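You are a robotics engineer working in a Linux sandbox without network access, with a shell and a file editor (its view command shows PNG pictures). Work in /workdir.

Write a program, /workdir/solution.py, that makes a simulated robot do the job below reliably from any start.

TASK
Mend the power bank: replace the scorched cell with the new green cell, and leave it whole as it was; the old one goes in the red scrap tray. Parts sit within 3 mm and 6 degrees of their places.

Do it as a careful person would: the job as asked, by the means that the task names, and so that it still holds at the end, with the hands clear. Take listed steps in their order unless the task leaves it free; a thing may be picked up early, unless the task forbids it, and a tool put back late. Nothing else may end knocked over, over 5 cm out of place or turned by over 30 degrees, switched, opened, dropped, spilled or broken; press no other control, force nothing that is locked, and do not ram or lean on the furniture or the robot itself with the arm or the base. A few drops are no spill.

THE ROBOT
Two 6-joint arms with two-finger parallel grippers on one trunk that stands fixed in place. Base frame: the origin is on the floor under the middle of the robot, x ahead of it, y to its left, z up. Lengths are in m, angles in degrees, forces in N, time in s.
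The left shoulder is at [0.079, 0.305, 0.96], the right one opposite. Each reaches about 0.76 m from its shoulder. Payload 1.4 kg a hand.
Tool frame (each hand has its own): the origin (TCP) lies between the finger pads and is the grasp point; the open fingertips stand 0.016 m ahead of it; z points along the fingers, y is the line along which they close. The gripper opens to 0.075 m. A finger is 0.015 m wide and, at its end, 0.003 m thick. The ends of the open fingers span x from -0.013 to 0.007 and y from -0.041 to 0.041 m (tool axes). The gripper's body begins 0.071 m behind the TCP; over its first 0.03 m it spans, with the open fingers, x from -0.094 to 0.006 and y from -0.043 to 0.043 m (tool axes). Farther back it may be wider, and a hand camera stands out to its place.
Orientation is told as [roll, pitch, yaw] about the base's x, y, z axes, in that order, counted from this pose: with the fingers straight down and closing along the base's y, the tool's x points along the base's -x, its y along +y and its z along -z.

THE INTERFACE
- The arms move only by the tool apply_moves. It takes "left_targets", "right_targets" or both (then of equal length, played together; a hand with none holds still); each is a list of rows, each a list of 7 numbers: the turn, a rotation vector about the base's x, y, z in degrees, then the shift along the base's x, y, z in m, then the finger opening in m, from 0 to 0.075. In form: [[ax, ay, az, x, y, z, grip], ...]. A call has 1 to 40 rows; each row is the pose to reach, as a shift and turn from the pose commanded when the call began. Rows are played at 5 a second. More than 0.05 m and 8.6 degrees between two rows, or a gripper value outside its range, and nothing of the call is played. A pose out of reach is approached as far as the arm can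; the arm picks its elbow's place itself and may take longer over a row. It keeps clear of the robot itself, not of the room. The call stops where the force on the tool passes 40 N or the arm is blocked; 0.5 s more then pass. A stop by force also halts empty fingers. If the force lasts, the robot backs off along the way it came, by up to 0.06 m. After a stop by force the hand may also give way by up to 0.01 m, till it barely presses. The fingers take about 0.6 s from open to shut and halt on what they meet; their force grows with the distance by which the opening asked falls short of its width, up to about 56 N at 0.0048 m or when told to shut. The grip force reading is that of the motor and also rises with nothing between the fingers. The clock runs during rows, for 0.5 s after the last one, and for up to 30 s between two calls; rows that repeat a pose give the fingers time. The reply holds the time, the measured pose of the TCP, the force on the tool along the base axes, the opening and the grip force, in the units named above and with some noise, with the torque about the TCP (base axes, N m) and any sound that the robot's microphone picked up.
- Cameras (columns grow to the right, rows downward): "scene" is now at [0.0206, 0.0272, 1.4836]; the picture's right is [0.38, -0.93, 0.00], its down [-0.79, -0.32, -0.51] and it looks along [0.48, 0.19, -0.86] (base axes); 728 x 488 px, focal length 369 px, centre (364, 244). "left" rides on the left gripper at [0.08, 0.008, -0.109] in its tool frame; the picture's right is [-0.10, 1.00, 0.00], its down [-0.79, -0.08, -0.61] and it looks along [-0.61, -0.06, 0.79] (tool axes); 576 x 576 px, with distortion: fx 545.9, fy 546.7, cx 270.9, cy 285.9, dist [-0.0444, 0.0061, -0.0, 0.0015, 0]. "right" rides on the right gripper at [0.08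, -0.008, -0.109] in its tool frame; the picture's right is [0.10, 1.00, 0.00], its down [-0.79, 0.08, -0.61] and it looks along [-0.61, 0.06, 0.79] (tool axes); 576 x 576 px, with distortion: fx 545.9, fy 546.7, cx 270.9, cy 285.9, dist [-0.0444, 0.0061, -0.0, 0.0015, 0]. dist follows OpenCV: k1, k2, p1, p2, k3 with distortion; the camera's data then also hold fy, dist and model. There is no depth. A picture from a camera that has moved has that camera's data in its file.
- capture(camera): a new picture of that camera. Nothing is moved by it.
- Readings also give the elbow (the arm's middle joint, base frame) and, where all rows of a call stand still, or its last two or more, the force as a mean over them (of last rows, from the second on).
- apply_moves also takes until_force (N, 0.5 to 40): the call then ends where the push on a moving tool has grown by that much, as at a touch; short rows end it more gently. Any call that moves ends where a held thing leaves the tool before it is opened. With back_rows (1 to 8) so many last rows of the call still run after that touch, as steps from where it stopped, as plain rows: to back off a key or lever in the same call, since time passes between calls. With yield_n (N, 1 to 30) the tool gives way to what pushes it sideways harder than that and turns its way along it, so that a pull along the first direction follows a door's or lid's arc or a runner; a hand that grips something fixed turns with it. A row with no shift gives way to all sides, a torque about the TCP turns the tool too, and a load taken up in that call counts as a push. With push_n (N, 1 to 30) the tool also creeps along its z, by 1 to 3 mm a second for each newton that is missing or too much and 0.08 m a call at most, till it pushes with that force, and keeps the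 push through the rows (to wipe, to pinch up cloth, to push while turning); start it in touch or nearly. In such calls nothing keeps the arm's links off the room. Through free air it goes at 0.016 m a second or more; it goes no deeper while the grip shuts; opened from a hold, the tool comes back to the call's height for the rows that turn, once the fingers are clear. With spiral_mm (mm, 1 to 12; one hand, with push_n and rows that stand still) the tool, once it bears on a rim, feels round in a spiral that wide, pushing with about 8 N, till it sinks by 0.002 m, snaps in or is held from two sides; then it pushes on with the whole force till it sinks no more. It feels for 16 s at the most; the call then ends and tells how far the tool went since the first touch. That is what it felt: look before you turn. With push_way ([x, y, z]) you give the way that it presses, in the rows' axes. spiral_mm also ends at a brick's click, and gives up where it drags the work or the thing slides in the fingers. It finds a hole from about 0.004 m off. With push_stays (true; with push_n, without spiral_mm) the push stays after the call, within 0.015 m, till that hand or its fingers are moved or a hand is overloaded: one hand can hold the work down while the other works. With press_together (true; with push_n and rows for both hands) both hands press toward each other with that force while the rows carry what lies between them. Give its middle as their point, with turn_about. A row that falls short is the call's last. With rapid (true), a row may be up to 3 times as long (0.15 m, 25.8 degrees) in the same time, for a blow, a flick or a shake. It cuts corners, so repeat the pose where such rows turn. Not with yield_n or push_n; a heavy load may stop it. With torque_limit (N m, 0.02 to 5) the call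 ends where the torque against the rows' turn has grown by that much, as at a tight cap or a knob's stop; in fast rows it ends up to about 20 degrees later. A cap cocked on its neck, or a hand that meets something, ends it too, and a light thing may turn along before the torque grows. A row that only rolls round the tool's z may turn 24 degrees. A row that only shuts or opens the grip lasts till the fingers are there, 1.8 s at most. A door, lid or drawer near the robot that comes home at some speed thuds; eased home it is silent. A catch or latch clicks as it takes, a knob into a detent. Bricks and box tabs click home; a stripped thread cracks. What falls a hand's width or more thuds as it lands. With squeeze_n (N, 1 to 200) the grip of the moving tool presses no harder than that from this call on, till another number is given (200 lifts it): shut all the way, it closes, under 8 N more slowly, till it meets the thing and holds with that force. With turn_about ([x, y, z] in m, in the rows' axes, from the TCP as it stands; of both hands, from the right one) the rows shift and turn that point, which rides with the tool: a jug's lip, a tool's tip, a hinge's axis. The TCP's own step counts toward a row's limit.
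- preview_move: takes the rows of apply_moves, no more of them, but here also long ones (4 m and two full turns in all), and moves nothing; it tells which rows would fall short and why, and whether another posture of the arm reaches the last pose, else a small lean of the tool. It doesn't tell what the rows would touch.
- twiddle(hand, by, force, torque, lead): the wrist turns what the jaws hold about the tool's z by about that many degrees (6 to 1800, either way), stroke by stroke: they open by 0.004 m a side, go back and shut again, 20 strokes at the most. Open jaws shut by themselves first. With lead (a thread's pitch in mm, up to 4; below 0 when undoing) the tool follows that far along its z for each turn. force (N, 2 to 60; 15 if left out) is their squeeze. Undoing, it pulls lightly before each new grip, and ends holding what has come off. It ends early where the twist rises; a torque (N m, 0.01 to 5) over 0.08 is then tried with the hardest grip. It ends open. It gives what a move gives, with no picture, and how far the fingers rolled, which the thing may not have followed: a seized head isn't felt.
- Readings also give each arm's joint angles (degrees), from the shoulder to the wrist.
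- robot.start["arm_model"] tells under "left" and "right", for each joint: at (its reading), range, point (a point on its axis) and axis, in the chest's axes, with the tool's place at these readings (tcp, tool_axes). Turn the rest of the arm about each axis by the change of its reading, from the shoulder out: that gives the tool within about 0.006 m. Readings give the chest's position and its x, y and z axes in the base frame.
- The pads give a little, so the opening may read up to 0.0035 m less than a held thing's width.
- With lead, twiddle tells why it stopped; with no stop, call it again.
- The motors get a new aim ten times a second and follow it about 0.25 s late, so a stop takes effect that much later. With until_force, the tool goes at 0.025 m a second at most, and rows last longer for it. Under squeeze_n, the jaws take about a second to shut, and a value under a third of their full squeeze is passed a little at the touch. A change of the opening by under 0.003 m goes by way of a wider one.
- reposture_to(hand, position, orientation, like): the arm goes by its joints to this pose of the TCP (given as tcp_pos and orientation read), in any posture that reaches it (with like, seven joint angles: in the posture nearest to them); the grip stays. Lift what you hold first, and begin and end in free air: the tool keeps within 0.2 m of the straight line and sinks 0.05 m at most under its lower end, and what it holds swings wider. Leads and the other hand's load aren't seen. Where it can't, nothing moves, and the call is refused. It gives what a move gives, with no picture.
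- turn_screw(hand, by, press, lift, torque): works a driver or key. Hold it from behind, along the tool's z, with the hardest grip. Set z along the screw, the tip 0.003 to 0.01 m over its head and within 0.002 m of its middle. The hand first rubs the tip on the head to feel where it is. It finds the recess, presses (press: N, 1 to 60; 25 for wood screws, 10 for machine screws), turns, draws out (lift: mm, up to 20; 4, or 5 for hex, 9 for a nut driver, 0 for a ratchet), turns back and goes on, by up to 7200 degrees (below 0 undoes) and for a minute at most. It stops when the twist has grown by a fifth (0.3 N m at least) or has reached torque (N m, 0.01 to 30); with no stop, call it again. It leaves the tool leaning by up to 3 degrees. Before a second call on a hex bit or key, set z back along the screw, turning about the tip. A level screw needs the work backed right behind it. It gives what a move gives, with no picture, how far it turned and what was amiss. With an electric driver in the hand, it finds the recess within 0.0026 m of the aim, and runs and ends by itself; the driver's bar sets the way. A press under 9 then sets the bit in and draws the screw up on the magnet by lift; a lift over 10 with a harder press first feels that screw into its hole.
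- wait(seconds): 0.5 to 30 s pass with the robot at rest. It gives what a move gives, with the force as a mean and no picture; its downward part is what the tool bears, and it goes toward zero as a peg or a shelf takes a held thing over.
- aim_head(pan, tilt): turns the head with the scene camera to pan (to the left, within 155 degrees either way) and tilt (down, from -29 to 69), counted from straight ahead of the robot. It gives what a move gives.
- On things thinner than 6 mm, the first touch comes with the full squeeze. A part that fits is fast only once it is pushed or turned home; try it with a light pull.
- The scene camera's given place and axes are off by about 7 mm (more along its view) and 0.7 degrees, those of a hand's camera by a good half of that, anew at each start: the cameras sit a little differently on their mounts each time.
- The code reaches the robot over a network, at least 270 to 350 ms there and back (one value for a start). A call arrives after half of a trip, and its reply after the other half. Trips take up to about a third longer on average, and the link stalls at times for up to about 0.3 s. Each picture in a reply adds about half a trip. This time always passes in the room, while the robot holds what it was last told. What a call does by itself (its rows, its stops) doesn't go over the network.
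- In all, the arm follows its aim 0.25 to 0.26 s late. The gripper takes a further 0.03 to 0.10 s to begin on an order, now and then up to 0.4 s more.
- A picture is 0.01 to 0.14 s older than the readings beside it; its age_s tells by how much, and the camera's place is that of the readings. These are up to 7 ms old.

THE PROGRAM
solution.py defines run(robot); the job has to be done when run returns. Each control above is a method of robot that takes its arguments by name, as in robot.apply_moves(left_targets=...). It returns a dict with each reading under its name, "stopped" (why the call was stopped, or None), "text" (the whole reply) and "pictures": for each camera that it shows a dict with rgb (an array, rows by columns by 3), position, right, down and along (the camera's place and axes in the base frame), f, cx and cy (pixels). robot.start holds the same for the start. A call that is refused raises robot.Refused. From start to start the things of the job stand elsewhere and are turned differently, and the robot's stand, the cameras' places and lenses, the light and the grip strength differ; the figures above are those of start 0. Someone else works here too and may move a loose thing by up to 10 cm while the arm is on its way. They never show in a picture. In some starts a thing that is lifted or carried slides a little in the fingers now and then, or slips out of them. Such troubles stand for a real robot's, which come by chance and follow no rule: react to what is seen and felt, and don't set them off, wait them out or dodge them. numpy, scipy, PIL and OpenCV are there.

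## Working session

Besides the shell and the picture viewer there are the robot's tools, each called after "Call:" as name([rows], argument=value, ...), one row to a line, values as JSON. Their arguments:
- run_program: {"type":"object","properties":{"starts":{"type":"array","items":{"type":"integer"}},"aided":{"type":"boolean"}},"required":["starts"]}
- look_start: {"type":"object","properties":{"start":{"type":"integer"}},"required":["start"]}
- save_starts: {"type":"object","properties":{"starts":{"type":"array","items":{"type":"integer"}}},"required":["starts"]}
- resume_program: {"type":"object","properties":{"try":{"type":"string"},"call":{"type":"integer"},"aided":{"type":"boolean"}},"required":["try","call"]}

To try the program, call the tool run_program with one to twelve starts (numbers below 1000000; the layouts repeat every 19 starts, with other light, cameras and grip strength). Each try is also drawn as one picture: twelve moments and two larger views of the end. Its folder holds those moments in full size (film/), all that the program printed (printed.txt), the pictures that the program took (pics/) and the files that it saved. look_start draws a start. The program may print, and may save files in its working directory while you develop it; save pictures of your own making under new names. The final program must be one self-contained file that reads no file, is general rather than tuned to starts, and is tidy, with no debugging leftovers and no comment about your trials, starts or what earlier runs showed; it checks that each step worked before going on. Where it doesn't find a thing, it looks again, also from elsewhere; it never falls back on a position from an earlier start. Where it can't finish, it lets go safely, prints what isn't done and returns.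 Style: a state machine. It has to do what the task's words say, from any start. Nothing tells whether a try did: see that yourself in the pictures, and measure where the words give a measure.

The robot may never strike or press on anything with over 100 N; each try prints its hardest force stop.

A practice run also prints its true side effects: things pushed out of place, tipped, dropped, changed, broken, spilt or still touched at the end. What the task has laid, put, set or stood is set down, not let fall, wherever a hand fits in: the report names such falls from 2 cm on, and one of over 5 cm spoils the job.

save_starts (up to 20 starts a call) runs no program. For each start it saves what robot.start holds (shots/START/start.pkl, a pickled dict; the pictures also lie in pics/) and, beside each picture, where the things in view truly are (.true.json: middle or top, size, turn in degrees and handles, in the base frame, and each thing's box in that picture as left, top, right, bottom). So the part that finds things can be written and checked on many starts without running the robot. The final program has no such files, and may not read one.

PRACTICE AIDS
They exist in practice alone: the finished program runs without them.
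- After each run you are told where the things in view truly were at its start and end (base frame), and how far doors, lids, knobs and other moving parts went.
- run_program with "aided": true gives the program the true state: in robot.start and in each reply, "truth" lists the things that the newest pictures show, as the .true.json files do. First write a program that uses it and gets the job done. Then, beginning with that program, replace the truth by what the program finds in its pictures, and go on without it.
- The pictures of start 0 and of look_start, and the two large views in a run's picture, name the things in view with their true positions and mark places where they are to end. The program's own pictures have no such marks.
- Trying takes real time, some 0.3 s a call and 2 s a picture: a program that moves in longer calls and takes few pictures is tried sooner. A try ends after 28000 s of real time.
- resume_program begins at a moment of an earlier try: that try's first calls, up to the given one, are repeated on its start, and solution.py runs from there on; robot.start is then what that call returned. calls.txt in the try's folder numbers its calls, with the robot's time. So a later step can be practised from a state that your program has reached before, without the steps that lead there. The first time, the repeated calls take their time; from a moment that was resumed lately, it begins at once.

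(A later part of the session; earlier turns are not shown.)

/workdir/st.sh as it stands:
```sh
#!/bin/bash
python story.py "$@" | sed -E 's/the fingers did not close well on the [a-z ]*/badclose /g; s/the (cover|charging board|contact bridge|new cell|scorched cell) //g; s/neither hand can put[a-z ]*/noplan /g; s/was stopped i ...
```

```bash
cd /workdir; ./st.sh 020 all 34
```

```text
# 020_start57 cpu 370 l2>+z0 l3>+z0 
  46 DROP charging board [-100 42 114] !50 slip (-z0 m0.67 [-102 36 9]) l15>-z0 !63 gone (-z0 m0.68 [-102 35 8]) l15>-z0 (-z0 m0.62 [-99 35 9]) l14>-z0 (-z0 m0.67 [-102 35 9]) l15>-z0 (-z0 m0.68 [-102 35 8]) l16>-z0 (-z0 m0.61 [-99 35 9]) l17>-z0 (-z0 m0.64 [-102 35 9]) l16>-z0 SHOVE@126 (-z0 m0.60 [-90 62 9]) !135 noplan (-y0 m0.58 [-86 56 11]) l36>-y0 !146 gone
# 020_start58 cpu 59 r3>+z0 r5>+z0 
  44 DROP charging board [138 21 86] !48 slip (+z0 m0.89 [137 20 8]) r4>+z0 r4>+z0 
  94 DROP contact bridge [219 88 72] !97 slip (+z0 m0.91 [219 87 3]) r2>+z0
# 020_start59 cpu 60 l1>+z0 l3>+z0 
  46 DROP charging board [-126 28 117] !49 slip (+z0 m0.88 [-125 25 8]) l4>+z0 l3>+z0 
  92 DROP contact bridge [-83 22 120] !95 slip (+z0 m0.83 [-94 104 4]) l14>+z0
# 020_start60 cpu 110 r3>+z0 !26 something holds the right arm back !41 nostay (+z0 m0.73 [-3 -131 39]) r1>+z0 r5>+z0 
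  80 DROP charging board [109 16 97] !84 slip (+z0 m0.86 [122 7 8]) r7>+z0 r5>+z0 
  126 DROP contact bridge [237 -163 88] !130 slip (+y0 m0.91 [237 -171 8]) r0>+z0 SHOVE@147 (+y0 m0.89 [237 -171 9]) r0>+z0 SHOVE@162 (+z0 m0.89 [238 -160 2]) r2>+z0
# 020_start62 cpu 79 r3>+z0 r5>+z0 
  48 DROP charging board [143 -137 125] !52 slip (+z0 m0.88 [144 -138 7]) r3>+z0 r4>+z0 
  94 DROP contact bridge [101 6 126] !98 slip (+z0 m0.89 [144 82 3]) !108 noplan (+z0 m0.88 [142 82 3]) (+z0 m0.88 [142 81 2])
# 020_start65 cpu 60 l1>+z0 l3>+z0 
  47 DROP charging board [-60 39 118] !51 slip (+z0 m0.87 [-85 163 10]) l12>+z0 l3>+z0 
  95 DROP contact bridge [-190 46 69] !98 slip (+z0 m0.91 [-190 55 6]) l5>+z0
# 020_start69 cpu 456 l1>+z0 l3>+z0 
  44 DROP charging board [-100 25 95] !49 slip (-z0 m0.66 [-110 39 6]) l19>-z0 SHOVE@65 (-z12 m0.83 [-109 47 4]) l6>-z12 !80 gone (-z12 m0.83 [-111 46 5]) l6>-z12 (-z12 m0.81 [-110 46 5]) l8>-z12 (-z12 m0.82 [-110 46 5]) l9>-z12 (-z12 m0.81 [-110 47 5]) l17>-z12 SHOVE@122 (-z0 m0.70 [-123 60 10]) l5>-z0 SHOVE@142 (-z13 m0.82 [-105 71 6]) l5>-z13 SHOVE@156 (-z13 m0.82 [-89 80 5]) l5>-z13 !170 gone (-z13 m0.80 [-89 80 5]) l6>-z13 SHOVE@180 (-z13 m0.80 [-71 88 5]) l19>-z13 !194 gone
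# 020_start71 cpu 80 (+z0 m0.84 [-204 -79 12]) r3>+z0 r5>+z0 
  55 DROP charging board [100 18 111] !59 slip (+z0 m0.91 [114 75 8]) r3>+z0 !80 badclose (+z0 m0.91 [113 75 8]) r3>+z0 r4>+z0 !121 badclose 6>+z0 
  137 DROP contact bridge [177 -119 109] !141 slip (+z0 m0.93 [177 -121 4]) r5>+z0
# 020_start72 cpu 89 (+z0 m0.74 [-204 -80 12]) r8>+z0 !28 the right arm  29 (right han (+z0 m0.87 [61 -187 39]) r2>+z0 r6>+z0 
  79 DROP charging board [146 26 113] !83 slip (+z0 m0.91 [148 25 6]) r3>+z0 r5>+z0 
  130 DROP contact bridge [94 -66 101] !134 slip (+z3 m0.67 [89 -68 11]) r6>+z0
# 020_start86 cpu 70 l2>+z0 l3>+z0 
  44 DROP charging board [-144 86 83] !48 slip (+z0 m0.89 [-144 85 9]) l1>+z0 l3>+z0 
  93 DROP contact bridge [-85 1 102] !97 slip (-y0 m0.64 [-137 3 11]) l0>+z0 SHOVE@116 (+z0 m0.43 [-150 -5 6]) l2>+z0
```

```bash
cd /workdir; ls; wc -l src/*.py; cat build.py; cat exp.sh; cat st.sh; ls runs 2>/dev/null | tail -20
```

```text
__pycache__
ba.py
build.py
dev.py
drops.py
e1.py
e2.py
e3.py
e4.py
ed.py
exp.sh
explib.py
explib2.py
fitsets.py
harvest.py
kin.py
kin_obs.pkl
lg.sh
looks.py
mont.py
old
p.py
pics
pm.py
rec.py
runs
servo.pkl
servo.py
shots
sm.sh
snap.py
solution.py
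src
st.sh
start0
story.py
t.py
t10.py
t11.py
t12.py
t13.py
t14.py
t15.py
t16.py
t17.py
t2.py
t3.py
t7.py
t8.py
t9.py
tcases.py
tplan.py
tr.py
tr2.py
tracing.py
v
   78 src/10_geometry.py
  255 src/20_vision.py
  338 src/30_things.py
  228 src/40_arm.py
  325 src/50_bench.py
  212 src/55_planner.py
  413 src/60_job.py
 1849 total
import glob,sys,re
s='\n\n'.join(open(f).read() for f in sorted(glob.glob('/workdir/src/*.py')))
if 'final' in sys.argv: s=''.join(l for l in s.splitlines(True) if not l.lstrip().startswith('trace('))
else: s+='\n\n'+open('/workdir/tracing.py').read()
open('/workdir/solution.py','w').write(s); compile(s,'solution.py','exec'); print(len(s.splitlines()),'lines')
#!/bin/bash
# exp.sh FILE: build the dev solution with an experiment's run() appended
cd /workdir && python build.py && cat $1 >> solution.py
#!/bin/bash
python story.py "$@" | sed -E 's/the fingers did not close well on the [a-z ]*/badclose /g; s/the (cover|charging board|contact bridge|new cell|scorched cell) //g; s/neither hand can put[a-z ]*/noplan /g; s/was stopped in row//g; s/slipped out of the[a-z ]*/slip /g; s/is not where it was/gone/g; s/did not stay where[a-z ]*/nostay /g'
018_start71
018_start72
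019_start57
019_start58
019_start59
019_start62
019_start65
019_start69
019_start71
019_start72
020_start57
020_start58
020_start59
020_start60
020_start62
020_start65
020_start69
020_start71
020_start72
020_start86
```

```bash
cd /workdir; cat src/10_geometry.py src/20_vision.py
```

```text
import functools
import itertools
import operator
from typing import NamedTuple

import cv2
import numpy as np
from scipy.linalg import block_diag
from scipy.ndimage import gaussian_filter1d, maximum_filter1d
from scipy.spatial import ConvexHull
from scipy.spatial.transform import Rotation

MM = 0.001
DEG = np.pi / 180
X, Y, Z = np.eye(3)
first = operator.itemgetter(0)


# ---------------------------------------------------------------------------
# Poses: 4 x 4 matrices. A twist is a rotation vector followed by a shift.
# ---------------------------------------------------------------------------

def pose(axes=np.eye(3), origin=(0, 0, 0)):
    matrix = np.eye(4)
    matrix[:3, :3], matrix[:3, 3] = axes, origin
    return matrix


def shift(x=0.0, y=0.0, z=0.0):
    return pose(origin=(x, y, z))


def turn(vector):
    return pose(cv2.Rodrigues(np.array(vector, float))[0])


def turn_about(point, vector):
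    return shift(*point) @ turn(vector) @ shift(*-point)


def inv(matrix):
    return pose(matrix[:3, :3].T, -matrix[:3, :3].T @ matrix[:3, 3])


def from_twist(twist):
    return shift(*twist[3:]) @ turn(twist[:3])


def to_twist(matrix):
    return np.r_[Rotation.from_matrix(matrix[:3, :3]).as_rotvec(), matrix[:3, 3]]


def carry(matrix, points):
    return np.asarray(points) @ matrix[:3, :3].T + matrix[:3, 3]


def unit(vectors):
    return vectors / (np.linalg.norm(vectors, axis=-1, keepdims=True) + 1e-12)


def adjoint(matrix):
    """Takes a small twist from the pose's own frame to its parent's."""
    axes = matrix[:3, :3]
    return np.block([[axes, np.zeros((3, 3))], [np.cross(matrix[:3, 3], axes.T).T, axes]])


def spread(degrees, millimetres):
    """Covariance of a twist, from its deviations (one number or three for each half)."""
    return np.diag(np.r_[np.ones(3) * degrees * DEG, np.ones(3) * millimetres * MM] ** 2)


def difference(one, two):
    """The turn about its own origin and the shift, both in the parent's axes, that take pose two to pose one."""
    return np.r_[Rotation.from_matrix(one[:3, :3] @ two[:3, :3].T).as_rotvec(), one[:3, 3] - two[:3, 3]]


def nudged(matrix, change):
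    return pose(turn(change[:3])[:3, :3] @ matrix[:3, :3], matrix[:3, 3] + change[3:])
# ---------------------------------------------------------------------------
# Shapes, and fitting their edges to a picture
# ---------------------------------------------------------------------------

BLUE, GREEN, ORANGE, RED, BLACK, CHARRED, GREY, TABLE, WHITE, METAL = range(10)
HUES = np.array([(35, 75, 150), (45, 130, 70), (205, 110, 35), (135, 38, 32)], np.float32)


def chroma(rgb):
    red, green, blue = np.moveaxis(rgb, -1, 0)
    return np.stack([(red - green) * 0.87, blue - (red + green) / 2], -1) / (red + green + blue + 20)[..., None]


class View:
    """An undistorted picture, with how much each pixel is like each hue."""

    def __init__(self, picture):
        self.focal = np.array([picture["f"], picture.get("fy", picture["f"])], float)
        self.centre = np.array([picture["cx"], picture["cy"]], float)
        self.pose = pose(Rotation.from_matrix(np.column_stack(
            [picture["right"], picture["down"], picture["along"]])).as_matrix(), picture["position"])
        self.rgb = np.asarray(picture["rgb"], np.float32)
        self.size = np.array(self.rgb.shape[1::-1])
        if picture.get("dist") is not None:
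            lens = np.vstack([np.column_stack([np.diag(self.focal), self.centre]), Z])
            self.rgb = cv2.undistort(self.rgb, lens, np.array(picture["dist"], float))
        tint, hues = chroma(cv2.GaussianBlur(self.rgb, (0, 0), 0.8)), chroma(HUES)
        self.tinge = tint @ hues.T / np.sum(hues ** 2, axis=1)
        purity = unit(tint) @ unit(hues).T
        self.like = np.float32(np.clip(2.4 * self.tinge - 0.6, 0, 1) * np.clip((purity - 0.8) / 0.12, 0, 1))

    def patches(self):
        """The pixels of each hue and, for black, those that are of none and much darker than what is round them."""
        red = cv2.GaussianBlur(self.rgb[..., 0], (0, 0), 0.8)
        ground = cv2.medianBlur(np.uint8(red), 2 * int(self.focal[0] / 5) + 1)
        dark = (red < 0.62 * ground) & (self.like[..., [BLUE, GREEN, RED]].max(axis=2) < 0.5)
        return [*np.moveaxis(self.like > 0.4, -1, 0), dark, dark]

    def pixels(self, points):
        """Where points of the camera's frame appear."""
        return points[..., :2] / np.maximum(points[..., 2:], 1e-3) * self.focal + self.centre

    def shows(self, pixels, margin=3):
        return np.all((pixels >= margin) & (pixels < self.size - margin), axis=-1)


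def sample(image, pixels):
    pixels = pixels.astype(np.float32)
    return cv2.remap(image, pixels[..., 0], pixels[..., 1], cv2.INTER_LINEAR, borderMode=cv2.BORDER_REPLICATE)


class Solid(NamedTuple):
    """A convex body. Its edges are rounded by `bevel` and count by `trust` in a fit."""
    corners: np.ndarray
    paint: int
    bevel: float = 0.0
    trust: float = 1.0


def box(paint, size, heights, at=(0, 0), bevel=0.0, trust=1.0, radius=0.0):
    """An upright box, in millimetres, whose corners are rounded by `radius` as seen from above."""
    bend = [radius * (1 - np.array([np.cos(a), np.sin(a)])) for a in np.arange(4 if radius else 1) * 30 * DEG]
    corners = [(*(at + (np.divide(size, 2) - inset) * signs), z)
               for signs in itertools.product((-1, 1), repeat=2) for inset in bend for z in heights]
    return Solid(np.array(corners) * MM, paint, bevel * MM, trust)


def rod(paint, radius, heights, at=(0, 0), bevel=0.0, trust=1.0, order=(0, 1, 2)):
    sides = 24 if radius > 5 else 12
    radius *= 2 / (1 + np.cos(np.pi / sides))
    corners = [(at[0] + radius * np.cos(a), at[1] + radius * np.sin(a), z)
               for a in np.arange(sides) * 2 * np.pi / sides for z in heights]
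    return Solid(np.array(corners)[:, order] * MM, paint, bevel * MM, trust)


def moved(solids, placed):
    return [solid._replace(corners=carry(placed, solid.corners)) for solid in solids]


class Edges(NamedTuple):
    """Visible edge points of a shape: where they should appear, and how a twist moves them."""
    pixels: np.ndarray
    normals: np.ndarray
    slopes: np.ndarray
    weights: np.ndarray
    inner: np.ndarray
    outer: np.ndarray
    index: np.ndarray


class Shape:
    """A rigid thing made of solids, with points spread along their edges."""

    def __init__(self, *solids, spacing=2.5 * MM, creases=0.3):
        self.solids, self.creases = solids, creases
        planes, rows = [], []
        for number, solid in enumerate(solids):
            hull = ConvexHull(solid.corners)
            planes.append(np.unique(hull.equations.round(7), axis=0))
            for face, others in enumerate(hull.neighbors):
                for other in others[others > face]:
                    one, two = hull.equations[[face, other], :3]
                    if one @ two > 0.9999 or not solid.trust:
                        continue
                    ends = np.intersect1d(hull.simplices[face], hull.simplices[other])
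                    start, end = solid.corners[ends]
                    count = int(np.ceil((np.linalg.norm(end - start) - 0.6 * MM) / spacing))
                    for share in (np.arange(count) + 0.5) / max(count, 1):
                        rows.append((start + share * (end - start), (end - start) / count, one, two,
                                     solid.bevel * (one @ two < 0.5), solid.trust, number, (*ends, share)))
        self.planes = np.vstack(planes).astype(np.float32)
        self.first = np.cumsum([0] + [len(p) for p in planes[:-1]])
        self.corners = np.vstack([solid.corners for solid in solids])
        self.paints = np.array([solid.paint for solid in solids])
        (self.points, self.steps, self.one, self.two,
         self.bevel, self.trust, self.owner, self.source) = (np.array(column) for column in zip(*rows))

    def silhouette(self, view, placed, paints=range(METAL + 1)):
        """The pixels that the shape's solids of these paints cover."""
        mask = np.zeros(view.rgb.shape[:2], np.uint8)
        for solid in self.solids:
            if solid.paint in paints:
                corners = np.clip(view.pixels(carry(placed, solid.corners)), -5000, 5000)
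                cv2.fillConvexPoly(mask, cv2.convexHull(corners.round().astype(np.int32)), 1)
        return mask

    def cast(self, placed, rays):
        """Depth and solid that the camera's rays meet first; `placed` is in the camera's frame."""
        closing = (rays @ placed[:3, :3]).astype(np.float32) @ self.planes[:, :3].T + np.float32(1e-12)
        reach = -(self.planes @ inv(placed)[:, 3]).astype(np.float32) / closing
        enter = np.maximum.reduceat(np.where(closing < 0, reach, 0), self.first, axis=1)
        leave = np.minimum.reduceat(np.where(closing > 0, reach, 9), self.first, axis=1)
        depth = np.where(enter < leave, enter, 9)
        return depth.min(axis=1), depth.argmin(axis=1)

    def edges(self, view, placed, others):
        """The edge points that neither the shape itself nor the (shape, pose) `others` hide."""
        to_eye = unit(inv(placed)[:3, 3] - self.points)
        one, two = np.sum(self.one * to_eye, axis=1), np.sum(self.two * to_eye, axis=1)
        outline = one * two < 0
        crease = (np.minimum(one, two) > 0) & (np.sum(self.one * self.two, axis=1) < 0.5)
        middle = self.one + self.two
        outward = unit(np.cross(self.steps, to_eye))
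        outward *= np.sign(np.sum(outward * middle, axis=1, keepdims=True) + 1e-9)
        points = self.points + self.bevel[:, None] * (np.where(outline[:, None], outward, unit(middle)) - middle)
        seen = carry(placed, points)
        index = np.flatnonzero((outline | crease) & view.shows(view.pixels(seen)) & (seen[:, 2] > 0.02))
        points, seen, outward = points[index], seen[index], outward[index]
        pixels = view.pixels(seen)
        across = (outward @ placed[:3, :3].T)[:, :2]
        normals = unit(across)
        lengths = np.linalg.norm(view.pixels(seen + self.steps[index] @ placed[:3, :3].T) - pixels, axis=1)
        scale = view.focal[0] / seen[:, 2] / np.linalg.norm(across, axis=1)
        beside = (1.5 + 0.5 * self.bevel[index] * scale)[:, None] * normals
        rays = np.column_stack([(np.vstack([pixels - beside, pixels + beside]) - view.centre) / view.focal,
                                np.ones(2 * len(index))])
        depth, solid = self.cast(placed, rays)
        paint = np.where(depth < 9, self.paints[solid], TABLE)
        for shape, where in others:
            other_depth, other_solid = shape.cast(where, rays)
            nearer = other_depth < depth
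            depth[nearer], solid[nearer], paint[nearer] = other_depth[nearer], -1, shape.paints[other_solid[nearer]]
        depth, solid, paint = depth.reshape(2, -1), solid.reshape(2, -1), paint.reshape(2, -1)
        keep = (solid[0] == self.owner[index]) & (depth[0] < 9) & (depth[1] > seen[:, 2] - 6 / scale)
        weights = self.trust[index] * np.minimum(lengths / 6, 1.5) * np.where(paint[0] == paint[1], self.creases, 1)
        slopes = np.hstack([np.cross(points, outward), outward]) * scale[:, None]
        keep &= weights > 0
        return Edges(*(column[keep] for column in (pixels, normals, slopes, weights, paint[0], paint[1], index)))


def edge_evidence(view, edges, reach):
    """Across each edge point: how well each step in the picture suits it (0 to 1), and its exact offset."""
    offsets = np.arange(-reach - 3, reach + 4)
    line = edges.pixels[:, None] + offsets[:, None] * edges.normals[:, None]
    along = (edges.normals[:, ::-1] * (1, -1))[:, None]
    colour = np.mean([sample(view.rgb, line + k * along) for k in (-2, -1, 0, 1, 2)], axis=0)
    slope = gaussian_filter1d(colour ** 2, 0.9, axis=1, order=1)
    steep = np.linalg.norm(slope, axis=2)
    before, here, after = steep[:, 2:-4], steep[:, 3:-3], steep[:, 4:-2]
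    peak = (here > before) & (here >= after) & view.shows(line[:, 3:-3], 2)
    exact = offsets[3:-3] + np.where(peak, 0.5 * (after - before) / (2 * here - before - after + 1e-6), 0)
    level = colour[:, 3:-3].mean(axis=2) + 1
    strength = here ** 2 / (here ** 2 + ((3 + 0.06 * level) * level) ** 2)

    like = sample(view.like, line)
    like = np.dstack([like] + [1 - like.max(axis=2) * (paint not in (CHARRED, METAL)) for paint in range(BLACK, METAL + 1)])
    rows = np.arange(len(line))
    inner, outer = like[rows, :, edges.inner], like[rows, :, edges.outer]
    inner_hue, outer_hue = (edges.inner < BLACK)[:, None], (edges.outer < BLACK)[:, None]
    change = np.maximum(inner_hue * (inner[:, :-6] - inner[:, 6:]), outer_hue * (outer[:, 6:] - outer[:, :-6]))
    both = np.minimum(inner[:, :-6], outer[:, 6:])
    brighter = np.sign(edges.outer - edges.inner) * (np.maximum(edges.inner, edges.outer) < METAL)
    ordered = 0.5 + 0.5 * brighter[:, None] * np.sign(slope[:, 3:-3].sum(axis=2))
    hued = (inner_hue | outer_hue) & ((edges.inner != edges.outer) & (edges.inner != CHARRED))[:, None]
    suits = np.where(hued, np.clip(1.5 * change, 0, 1), both * ordered)
    return peak * strength * (0.15 + 0.85 * suits), exact


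class Fit(NamedTuple):
    """A shape's pose in the camera's frame, what the picture alone tells of it, and how well it matches."""
    pose: np.ndarray
    information: np.ndarray
    gradient: np.ndarray
    match: float
    support: float


def search(edges, evidence, mean, covariance, draws):
    """The twist that lays most edges on evidence, by drawing ever more narrowly from the prior."""
    reach = evidence.shape[1] // 2
    chance = np.random.default_rng(0)
    rows = chance.permutation(len(evidence))[:400]
    precision, root = np.linalg.inv(covariance), np.linalg.cholesky(covariance)
    slopes = edges.slopes[rows].T.astype(np.float32)
    stiffness = slopes @ slopes.T / len(rows)
    best = mean[None]
    for blur in np.geomspace(max(reach / 8, 1.5), 1.0, 4):
        table = gaussian_filter1d(maximum_filter1d(evidence[rows], 2 * int(blur) + 1, axis=1), blur, axis=1)
        table = np.pad(table * edges.weights[rows, None], ((0, 0), (1, 1))).astype(np.float32)
        twists = np.vstack([best, best[chance.integers(len(best), size=draws)]
                            + chance.standard_normal((draws, 6)) @ root.T])
        columns = np.clip(twists.astype(np.float32) @ slopes + reach + 1.5, 0, 2 * reach + 2).astype(np.int32)
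        score = table[np.arange(len(rows)), columns].sum(axis=1) / edges.weights[rows].sum()
        score -= 0.002 * np.sum((twists - mean) @ precision * (twists - mean), axis=1)
        best = twists[np.argsort(-score)[:30]]
        root = np.linalg.cholesky(np.linalg.inv(2 * precision + 3 * stiffness / blur ** 2))
    return best[0]


def fit(view, shape, guess, covariance, others=()):
    """Lay the shape's edges on the picture's, from a guess with the given covariance (in the shape's frame)."""
    placed, precision = guess, np.linalg.inv(covariance)
    for share, blur in ((1.0, 2.0), (0.3, 1.5), (0, 1.0), (0, 0.8)):
        edges = shape.edges(view, placed, others)
        if edges.weights.sum() < 3:
            return Fit(guess, np.zeros((6, 6)), np.zeros(6), 0.0, 0.0)
        back = to_twist(inv(placed) @ guess)
        doubt = np.sqrt(np.mean(np.sum(edges.slopes @ covariance * edges.slopes, axis=1)))
        evidence, exact = edge_evidence(view, edges, int(np.clip(3 * share * doubt, 5, 90)))
        twist = np.zeros(6)
        if share * doubt > 1.5:
            twist = search(edges, evidence, twist, covariance * share ** 2, 2500 if share == 1 else 800)
        for _ in range(8):
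            miss = exact - (edges.slopes @ twist)[:, None]
            pull = evidence * np.exp(-0.5 * (miss / blur) ** 2)
            total = pull.sum(axis=1)
            weighted = edges.slopes.T * edges.weights * total / (total + 0.2) / 1.2 ** 2
            information = weighted @ edges.slopes
            gradient = weighted @ ((pull * miss).sum(axis=1) / (total + 1e-9))
            step = np.linalg.solve(information + precision, gradient + precision @ (back - twist))
            twist, gradient = twist + step, gradient - information @ step
        placed = placed @ from_twist(twist)
    support = float(edges.weights @ np.minimum(total / (total + 0.2) * 1.2, 1))
    return Fit(placed, information, gradient, support / edges.weights.sum(), support)
```

```bash
cd /workdir; cat src/30_things.py
```

```text
# ---------------------------------------------------------------------------
# The things of the job. Sizes are in millimetres. Each thing's frame has its
# origin under its middle, x along its length and z up.
# ---------------------------------------------------------------------------

def both(build):
    return [solid for side in (-1, 1) for solid in build(side)]


def walls(solid, thickness):
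    """The four sides of a rounded box."""
    reaches = [solid.corners @ side for side in (X, Y, -X, -Y)]
    return [solid._replace(corners=solid.corners[reach > reach.max() - thickness * MM]) for reach in reaches]


SOCKETS = (-31.5, -10.5, 10.5, 31.5)
VISE = [box(GREY, (138.4, 70.3), (-0.3, 14.9), bevel=1), box(BLUE, (115.3, 29.8), (14.9, 38), bevel=0.5),
        rod(METAL, 7.8, (-46.9, -37.6), (0, 21.1), bevel=0.3, order=(0, 2, 1)),
        rod(METAL, 2.5, (-37.6, -26), (0, 21.1), trust=0, order=(0, 2, 1)),
        *both(lambda k: [box(GREY, (24, 23), (-0.3, 6.3), (79.4 * k, 0), bevel=0.5),
                         rod(METAL, 4.5, (6.3, 8.4), (81.9 * k, 0), bevel=0.5),
                         box(GREY, (79.1, 12.4), (14.9, 28.1), (0, 23.5 * k), bevel=1),
                         box(RED, (75.7, 2), (14.9, 27), (0, 16 * k))])]
RACK = [box(BLACK, (109.2, 23.7), (38, 45.2), bevel=0.3),
        *both(lambda k: [box(BLACK, (9.8, 16), (45.2, 85.7), (49 * k, 0), bevel=0.3),
                         rod(METAL, 1.9, (85.7, 102.2), (49 * k, 0), bevel=1)])]
COVER = [box(BLUE, (115.4, 29.7), (0, 78.2), bevel=1, radius=3.5),
         *both(lambda k: [box(BLACK, (13.2, 5.65), (78.2, 78.3), (27 * k, 0)),
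                          box(WHITE, (56, 0.1), (45, 51), (0, 14.85 * k), trust=0)])]
BOARD = [box(BLACK, (108, 21.6), (0, 7.6), bevel=0.3), box(GREEN, (87.7, 21.1), (7.6, 9)),
         box(GREY, (9.6, 9.6), (9, 12.4), bevel=0.7),
         *both(lambda k: [rod(METAL, 2.7, (7.6, 7.65), (49 * k, 0)),
                          box(METAL, (14.2, 6.7), (9, 17), (27.1 * k, 0), trust=0),
                          box(WHITE, (14.2, 6.7), (17, 17.1), (27.1 * k, 0)),
                          box(BLACK, (12, 4.7), (17.1, 17.15), (27.1 * k, 0))])]
BRIDGE = [box(ORANGE, (108, 21.65), (0, 9), bevel=0.3), box(METAL, (80.2, 7.1), (9, 9.1)),
          *[box(METAL, (8, 8), (-0.1, 0), (socket, 0)) for socket in SOCKETS],
          *both(lambda k: [rod(METAL, 2.7, heights, (49 * k, 0)) for heights in ((9, 9.05), (-0.05, 0))])]
TRAY = [box(RED, (114, 84), (0, 4), radius=8, trust=0), *walls(box(RED, (115, 85), (0, 24), bevel=1.5, radius=8), 4.1)]
TRAY_FLOOR = 4 * MM
UPRIGHT, OVERTURNED = np.eye(4), turn(X * np.pi)
ON_SIDES, ON_ENDS = (both(lambda k: [turn(axis * k * 90 * DEG)]) for axis in (X, Y))
OPEN = 0.075
FINGERS_DOWN = np.diag([-1.0, 1.0, -1.0, 1.0])
BACK_OFF = unit(np.array([0.3, 0, -1]))
ARM_PLATE = [box(BLACK, (240, 834), (870, 895), (47, 0)),
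             *both(lambda k: [box(BLACK, (100, 100), (895, 1020), (65, 302 * k))])]
HAND_BODY = [box(BLACK, (100, 96), (-101, -62), (-44, 0)), box(BLACK, (40, 50), (-135, -95), (85, 0)),
             box(BLACK, (60, 30), (-135, -105), (35, 0)), box(BLACK, (64, 64), (-200, -101), (-44.5, 0)),
             box(BLACK, (100, 100), (-280, -200), (-44.5, 0))]


def cell_solids(paint):
    return [rod(paint, 8.93, (0, 65), bevel=1.7), rod(WHITE if paint == GREEN else BLACK, 7, (65, 65.05)),
            rod(METAL, 3.6, (65, 65.2))]


@functools.lru_cache(maxsize=None)
def hand_shape(side, gap):
    """The fingers in the tool's frame at an opening in millimetres, as their camera sees them."""
    blade = [(6, -0.1, 16), (6, 2.8, 16), (-7.9, -0.1, 15), (-7.9, 2.8, 15), (6, 7.6, -11.2),
             (6, 3.8, -54), (6, 7.6, -54), (-67.7, 2.6, -56), (-67.7, 7.6, -56)]
    root = [(6, 7.6, -11.2), (6, 3, -11.2), (6, 24.9, -53.6), (6, 24.9, -62), (6, 5, -62),
            (-70, 8, -56), (-70, 20, -62), (-70, 8, -62)]
    slider = box(BLACK, (4, 59), (-81, -62.8), (3.6, (gap / 2 - 5.55) * (1 if side == "left" else -1)))
    return Shape(slider, *both(lambda k: [Solid(np.add(part, gap / 2 * Y) * (1, k, 1) * MM, BLACK)
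                                          for part in (blade, root)]), creases=0)


def skin(solids, spacing=12 * MM):
    """Points all over the solids' faces."""
    points = [corner for solid in solids for corner in solid.corners]
    for solid in solids:
        for triangle in solid.corners[ConvexHull(solid.corners).simplices]:
            count = int(np.ptp(triangle, axis=0).max() / spacing) + 1
            points += [(i, j, count - i - j) @ triangle / count for i in range(count + 1) for j in range(count + 1 - i)]
    points = np.array(points)
    return points[np.unique((points / spacing * 2).round(), axis=0, return_index=True)[1]]


@functools.lru_cache(maxsize=None)
def hand_skin(gap):
    """Points on the hand, and the room that each needs: the farther from the fingertips, the more."""
    points = skin([*hand_shape("left", gap).solids[1:], *HAND_BODY])
    return points, np.interp(-points[:, 2], (0, 0.06, 0.28), (0, 3 * MM, 10 * MM))


def box_distance(points, low, high):
    """How far points are from a box; below zero inside it."""
    beyond = np.maximum(low - points, points - high)
    return np.linalg.norm(np.maximum(beyond, 0), axis=-1) + np.minimum(beyond.max(axis=-1), 0)


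class Thing:
    """A rigid thing and what is known of it. Its pose is in the vise's frame; None while it is lost."""

    def __init__(self, name, solids, hue, rests=(UPRIGHT,), creases=0.3):
        self.name, self.solids, self.hue, self.rests = name, solids, hue, rests
        self.shape = Shape(*solids, creases=creases)
        self.low, self.high = self.shape.corners.min(axis=0), self.shape.corners.max(axis=0)
        self.boxes = [np.array([bound(solid.corners, axis=0) for solid in solids]) for bound in (np.min, np.max)]
        self.middle = self.high[2] / 2 * Z
        self.painted = {paint: np.vstack([solid.corners for solid in solids if solid.paint == paint])
                        for paint in {hue, solids[0].paint}}
        self.round, self.tall = self.high[0] < 0.01, self.high[2] > 0.03
        self.skin, self.seated = skin(solids), False
        self.pose, self.last_pose, self.hints = None, np.eye(4), []

    def lose(self, *hints):
        """Forget where it is, but for poses that are worth a look."""
        self.pose, self.last_pose, self.hints = None, self.pose, [self.pose, *hints]

    def distance(self, points):
        """How far points are from the box round the thing or, near it, from those round its solids."""
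        points = carry(inv(self.pose), points)
        distance = box_distance(points, self.low, self.high)
        near = distance < 0.02
        distance[near] = box_distance(points[near][:, None], *self.boxes).min(axis=1, initial=0.02)
        return distance

    def heading(self, placed):
        """The direction on the table of its longer side."""
        side = placed[:, 2 if self.round or abs(placed[2, 0]) > 0.7 else 0]
        return np.arctan2(side[1], side[0])

    def grounded(self, turned):
        """The pose in which it rests on the table turned like that, with its middle over the origin."""
        placed = turned @ shift(*-self.middle)
        return shift(z=-carry(placed, self.shape.corners)[:, 2].min()) @ placed

    def settled(self, placed):
        """The pose in which it comes to rest on the table from this one."""
        up = max([*placed[:3, :3].T, *-placed[:3, :3].T], key=lambda axis: axis[2])
        return shift(*carry(placed, self.middle)[:2]) @ self.grounded(turn(np.cross(up, Z)) @ pose(placed[:3, :3]))


class Grasp(NamedTuple):
    """A part's pose in the tool's frame, its width there, and whether it can leave and enter its seat like that.

    The fingers may close higher or lower by `leeway`, and open wider than the part by `slack`.
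    """
    hold: np.ndarray
    width: float
    cost: float
    seats: bool
    leeway: float
    slack: float = 22 * MM

    @property
    def opening(self):
        return min(self.width + self.slack, OPEN)


class Shove(NamedTuple):
    """Moving a part that stays on the table: its axis that must be up, the tool's way and the part's last pose.

    All are seen from the part's first pose. The fingers may pinch it on the way, or close on a wall of it at the end.
    """
    up: np.ndarray
    way: list
    outcome: np.ndarray
    opening: float
    cost: float
    pinching: bool = False
    wall: float = 0.0

    @property
    def hold(self):
        return inv(self.way[0])

    def seen_from(self, frame):
        return self._replace(up=self.up @ frame[:3, :3], way=inv(frame) @ self.way, outcome=inv(frame) @ self.outcome @ frame)


def pointing(heading, pitch):
    """The tool's turn with the camera behind and the fingers leaning forward from straight down."""
    return turn(Z * heading * DEG) @ turn(-Y * pitch * DEG) @ FINGERS_DOWN


def pinches(tip, width, pitches, best, side=UPRIGHT, cost=0.0, ahead=0.0, leeway=2.3):
    """Grasps that come against the z of `side` and close along its y, with the fingers' ends at `tip`."""
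    def tool(heading, pitch):
        lean = shift(ahead * MM, 0, 7 * MM * abs(np.sin((pitch + 4) * DEG))) @ pointing(0, pitch)
        return shift(*np.multiply(tip, MM)) @ side @ turn(Z * heading * DEG) @ lean @ shift(1 * MM, 0, -15.5 * MM)

    return [Grasp(inv(tool(heading, pitch)), width * MM, cost + abs(pitch - best) / 8,
                  side is UPRIGHT and -30 < pitch < 40, leeway * MM)
            for heading in (0, 180) for pitch in pitches]


def scoops():
    """One finger reaches into the cover that lies on a face, and raises its upper wall until both can close on it."""
    rim, hinge = np.array([0, 12.65, 0]) * MM, np.array([0, -14.85, 78.2]) * MM
    for lean in (25, 33, 41, 49, 57):
        side = turn(-X * (90 + lean) * DEG)
        depth, opening = 18 / np.cos(lean * DEG), 7 + 26 / np.sin(lean * DEG)
        tilts = [turn_about(hinge, X * tilt * DEG) for tilt in np.linspace(0, 90 - lean, 16)]
        swings = np.array([carry(tilt, rim) - rim for tilt in tilts])
        lags = np.maximum((swings[-1] - swings) @ side[:3, 1] + (opening / 2 - 4.1) * MM, -3 * MM)
        tip = rim / MM - carry(side, (0, opening / 2 - 3, depth))
        for grasp in pinches(tip, 0, (-10, 10, 30), 10, side, (49 - lean) ** 2 / 64):
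            way = [shift(*swing + lag * side[:3, 1]) @ inv(grasp.hold) for swing, lag in zip(swings, lags)]
            yield Shove(Y, way, tilts[-1], opening * MM, grasp.cost, wall=2.2 * MM)


def topples():
    """A fingertip tips a strip that stands on its edge back onto its underside."""
    side, hinge = turn(-X * 90 * DEG), np.array([0, -10.8, 0]) * MM
    for grasp in pinches((0, 5, 20), 0, (-20, 0, 20), 0, side):
        way = [shift(z=-push * MM) @ inv(grasp.hold) for push in range(0, 22, 2)]
        yield Shove(Y, way, turn_about(hinge, -X * 90 * DEG), 4 * MM, grasp.cost)


def somersaults(thickness):
    """The fingers lead one end of an overturned strip over the other, which they keep pressed on the table."""
    end, hinge = np.array([44, 0, 4]) * MM, np.array([-54, 0, 4.5]) * MM
    for grasp in pinches((44, 0, 7), 21.4, (-28, 28), 0, OVERTURNED):
        if grasp.hold[2, 0] < 0:
            way = [shift(*carry(turn_about(hinge, Y * tilt * DEG), end) - end)
                   @ shift(z=np.interp(tilt, (0, 50, 75, 135, 176), (0, thickness - 7, thickness + 2, thickness, 0)) * MM)
                   @ turn_about(end, Y * min(tilt, 56) * DEG) @ inv(grasp.hold) for tilt in range(0, 178, 3)]
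            yield Shove(-Z, way, turn_about(hinge, Y * np.pi), grasp.opening, grasp.cost, pinching=True)


def pushes(part, placed):
    """For each side of the part and some distances, the ways for the fingertips to push it along the table."""
    for quarter, distance in itertools.product(range(4), (0.03, 0.07, 0.12, 0.17)):
        frame = turn(-Z * (part.heading(placed) + quarter * 90 * DEG)) @ placed
        low, high = (bound(carry(frame, part.skin), axis=0) for bound in (np.min, np.max))
        ways = []
        for heading, pitch in itertools.product((0, 90, 180, 270), (-20, 0, 20, 35)):
            opening = 4 * MM if heading % 180 else (high[1] - low[1]) / 2
            hand = carry(pointing(heading, pitch), hand_skin(round(opening / MM))[0])
            lift, back = 3 * MM - hand[:, 2].min(), carry(pointing(heading, pitch), BACK_OFF)
            gap = 4 * MM + high[2] * max(back[0] / back[2], 0)
            touch = shift(low[0] - hand[hand[:, 2] + lift < high[2], 0].max(), (low[1] + high[1]) / 2, lift)
            way = [shift(x) @ touch @ pointing(heading, pitch)
                   for x in np.r_[-gap:distance:6 * MM, distance, distance - gap]]
            cost = 5 + 10 * distance + 5 * bool(heading % 180) + abs(pitch - (20 if heading == 0 else 0)) / 10
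            ways.append(Shove(Z, way, shift(distance), opening, cost).seen_from(frame))
        yield ways


class Part(Thing):
    """A part of the power bank. It is guided up to `guided` above its seat and can move sideways from `free` on."""

    def __init__(self, name, solids, hue, rests, grasps, turnovers, seat, guided, free, snaps=False):
        super().__init__(name, solids, hue, (UPRIGHT, OVERTURNED, *rests))
        self.grasps, self.seat, self.snaps = grasps, shift(*np.multiply(seat, MM)), snaps
        self.turnovers = [shove.seen_from(turn(Z * spin)) for shove in turnovers for spin in (0, np.pi)]
        self.guided, self.free = guided * MM, free * MM
        self.pose, self.seated = self.seat, True

    def twins(self, placed):
        """The poses that can't be told from this one and offer other grasps."""
        if not self.round:
            return [placed]
        if abs(placed[2, 2]) < 0.7:
            return [placed @ turn(Z * np.arctan2(placed[2, 1], placed[2, 0]))]
        square = placed @ turn(Z * np.arctan2(placed[0, 1], placed[0, 0]))
        return [square @ turn(Z * spin * DEG) for spin in ([0] if self.rise(placed) else range(0, 360, 15))]

    def rise(self, placed):
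        """How far it has to be lifted from this pose to get free of the bank."""
        offset = placed[:3, 3] - self.seat[:3, 3]
        return max(self.free - offset[2], 0) if np.linalg.norm(offset[:2]) < 0.012 else 0


def cover():
    grasps = (pinches((0, 0, 50), 29.7, range(-55, 56, 10), 15, leeway=7)
              + pinches((0, 0, 28), 29.7, (-55, -45, -35, -10, 15, 35, 45, 55), 15, OVERTURNED, leeway=7))
    return Part("cover", COVER, BLUE, ON_SIDES + ON_ENDS, grasps, scoops(), (0, 0, 38), guided=66, free=74, snaps=True)


def strip(name, solids, hue, level, snaps):
    """A flat part that slides down the two posts."""
    grasps = []
    for x in (0, -22, 22, -40, 40):
        grasps += [grasp._replace(seats=grasp.seats and abs(x) < 30)
                   for grasp in pinches((x, 0, 3), 21.4, range(-25, 46, 10), 5, cost=abs(x) / 5)]
        grasps += pinches((x, 0, 6), 21.4, (-20, 5, 30), 5, OVERTURNED, abs(x) / 5)
    for side in ON_SIDES:
        grasps += pinches((0, 0, 5), 10.5, (-20, 5, 30), 5, side)
    turnovers = [*topples(), *somersaults(max(solid.corners[:, 2].max() for solid in solids) / MM)]
    return Part(name, solids, hue, ON_SIDES, grasps, turnovers, (0, 0, level), 102.2 - level, 102.2 - level, snaps)


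def cell(name, paint, socket):
    flank, grasps = turn(Y * 90 * DEG), []
    for pitch in (5, 15, 25, 35):
        grasps += pinches((0, 0, 46 + pitch / 15), 17.5, [pitch], 15, ahead=pitch / 10 - 1.5, leeway=6)
    for height in (14, 32, 51):
        grasps += pinches((-5.5, 0, height), 17.5, (-35, -15, 10, 35), 10, flank, 3 + abs(height - 32) / 20)
    grasps += pinches((-5.5, 0, 32.6), 65, (-15, 10), 10, flank @ turn(Z * 90 * DEG), 6)
    return Part(name, cell_solids(paint), paint, ON_ENDS, grasps, [], (socket, 0, 20.6), guided=24.6, free=80)


def spot(view, camera, thing, paint, rests=(UPRIGHT,), others=(), allowed=lambda point: True):
    """Ways for the thing to rest on the plane z = 0 and cover a patch of a paint: (overlap, pose), best first."""
    def on_level(pixel, height):
        ray = camera[:3, :3] @ np.r_[(pixel - view.centre) / view.focal, 1]
        return (camera[:3, 3] + ray * (height - camera[2, 3]) / min(ray[2], -1e-3))[:2]

    def lay_over(patch, centre, rest):
        height = carry(rest, thing.middle)[2]
        placed = inv(camera) @ shift(*on_level(centre, height)) @ rest
        if not 0.05 < placed[2, 3] < 1.3:
            return 0, None
        outline = view.pixels(carry(placed, thing.painted[paint]))
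        corner = outline.min(axis=0).round()
        size = np.minimum(np.ptp(outline, axis=0).astype(int) + 2, 600)
        stencil = cv2.fillConvexPoly(np.zeros(size[::-1], np.float32),
                                     cv2.convexHull((outline - corner).round().astype(np.int32)), 1)
        if not 0.1 * stencil.sum() < patch.sum() < 2.5 * stencil.sum():
            return 0, None
        window = (tuple(size + size // 2 * 2), tuple(corner + (size - 1) / 2 + 1))
        shared, unseen = (cv2.matchTemplate(cv2.getRectSubPix(mask, *window), stencil, cv2.TM_CCORR)
                          for mask in (patch, hidden))
        _, overlap, _, offset = cv2.minMaxLoc(shared / (stencil.sum() - 0.85 * unseen + patch.sum() - shared))
        return overlap, shift(*on_level(centre + offset - size // 2, height)) @ rest

    patches = view.patches[paint].copy()
    hidden = np.zeros_like(patches)
    for shape, placed in others:
        hidden |= shape.silhouette(view, placed) > 0
        alike = shape.silhouette(view, placed, (paint,) if paint < BLACK else (BLUE, GREEN, BLACK, CHARRED, GREY))
        patches &= cv2.dilate(alike, np.ones((5, 5))) == 0
    count, labels, boxes, centres = cv2.connectedComponentsWithStats(cv2.dilate(np.uint8(patches), np.ones((3, 3))))
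    hidden = np.pad(np.float32(hidden & (labels == 0)), 1, constant_values=1)
    largest = [label for label in 1 + np.argsort(-boxes[1:count, cv2.CC_STAT_AREA])
               if allowed(on_level(centres[label], thing.middle[2]))]
    found = []
    for label, rest in itertools.product(largest[:12], rests):
        patch = np.pad(np.float32(labels == label), 1)
        yaws = [0] if thing.round and abs(rest[2, 2]) > 0.5 else range(0, 180, 15)
        found.append(max((lay_over(patch, centres[label], thing.grounded(turn(Z * yaw * DEG) @ rest)) for yaw in yaws),
                         key=first))
    return sorted((entry for entry in found if entry[0] > 0.2), key=first, reverse=True)
```

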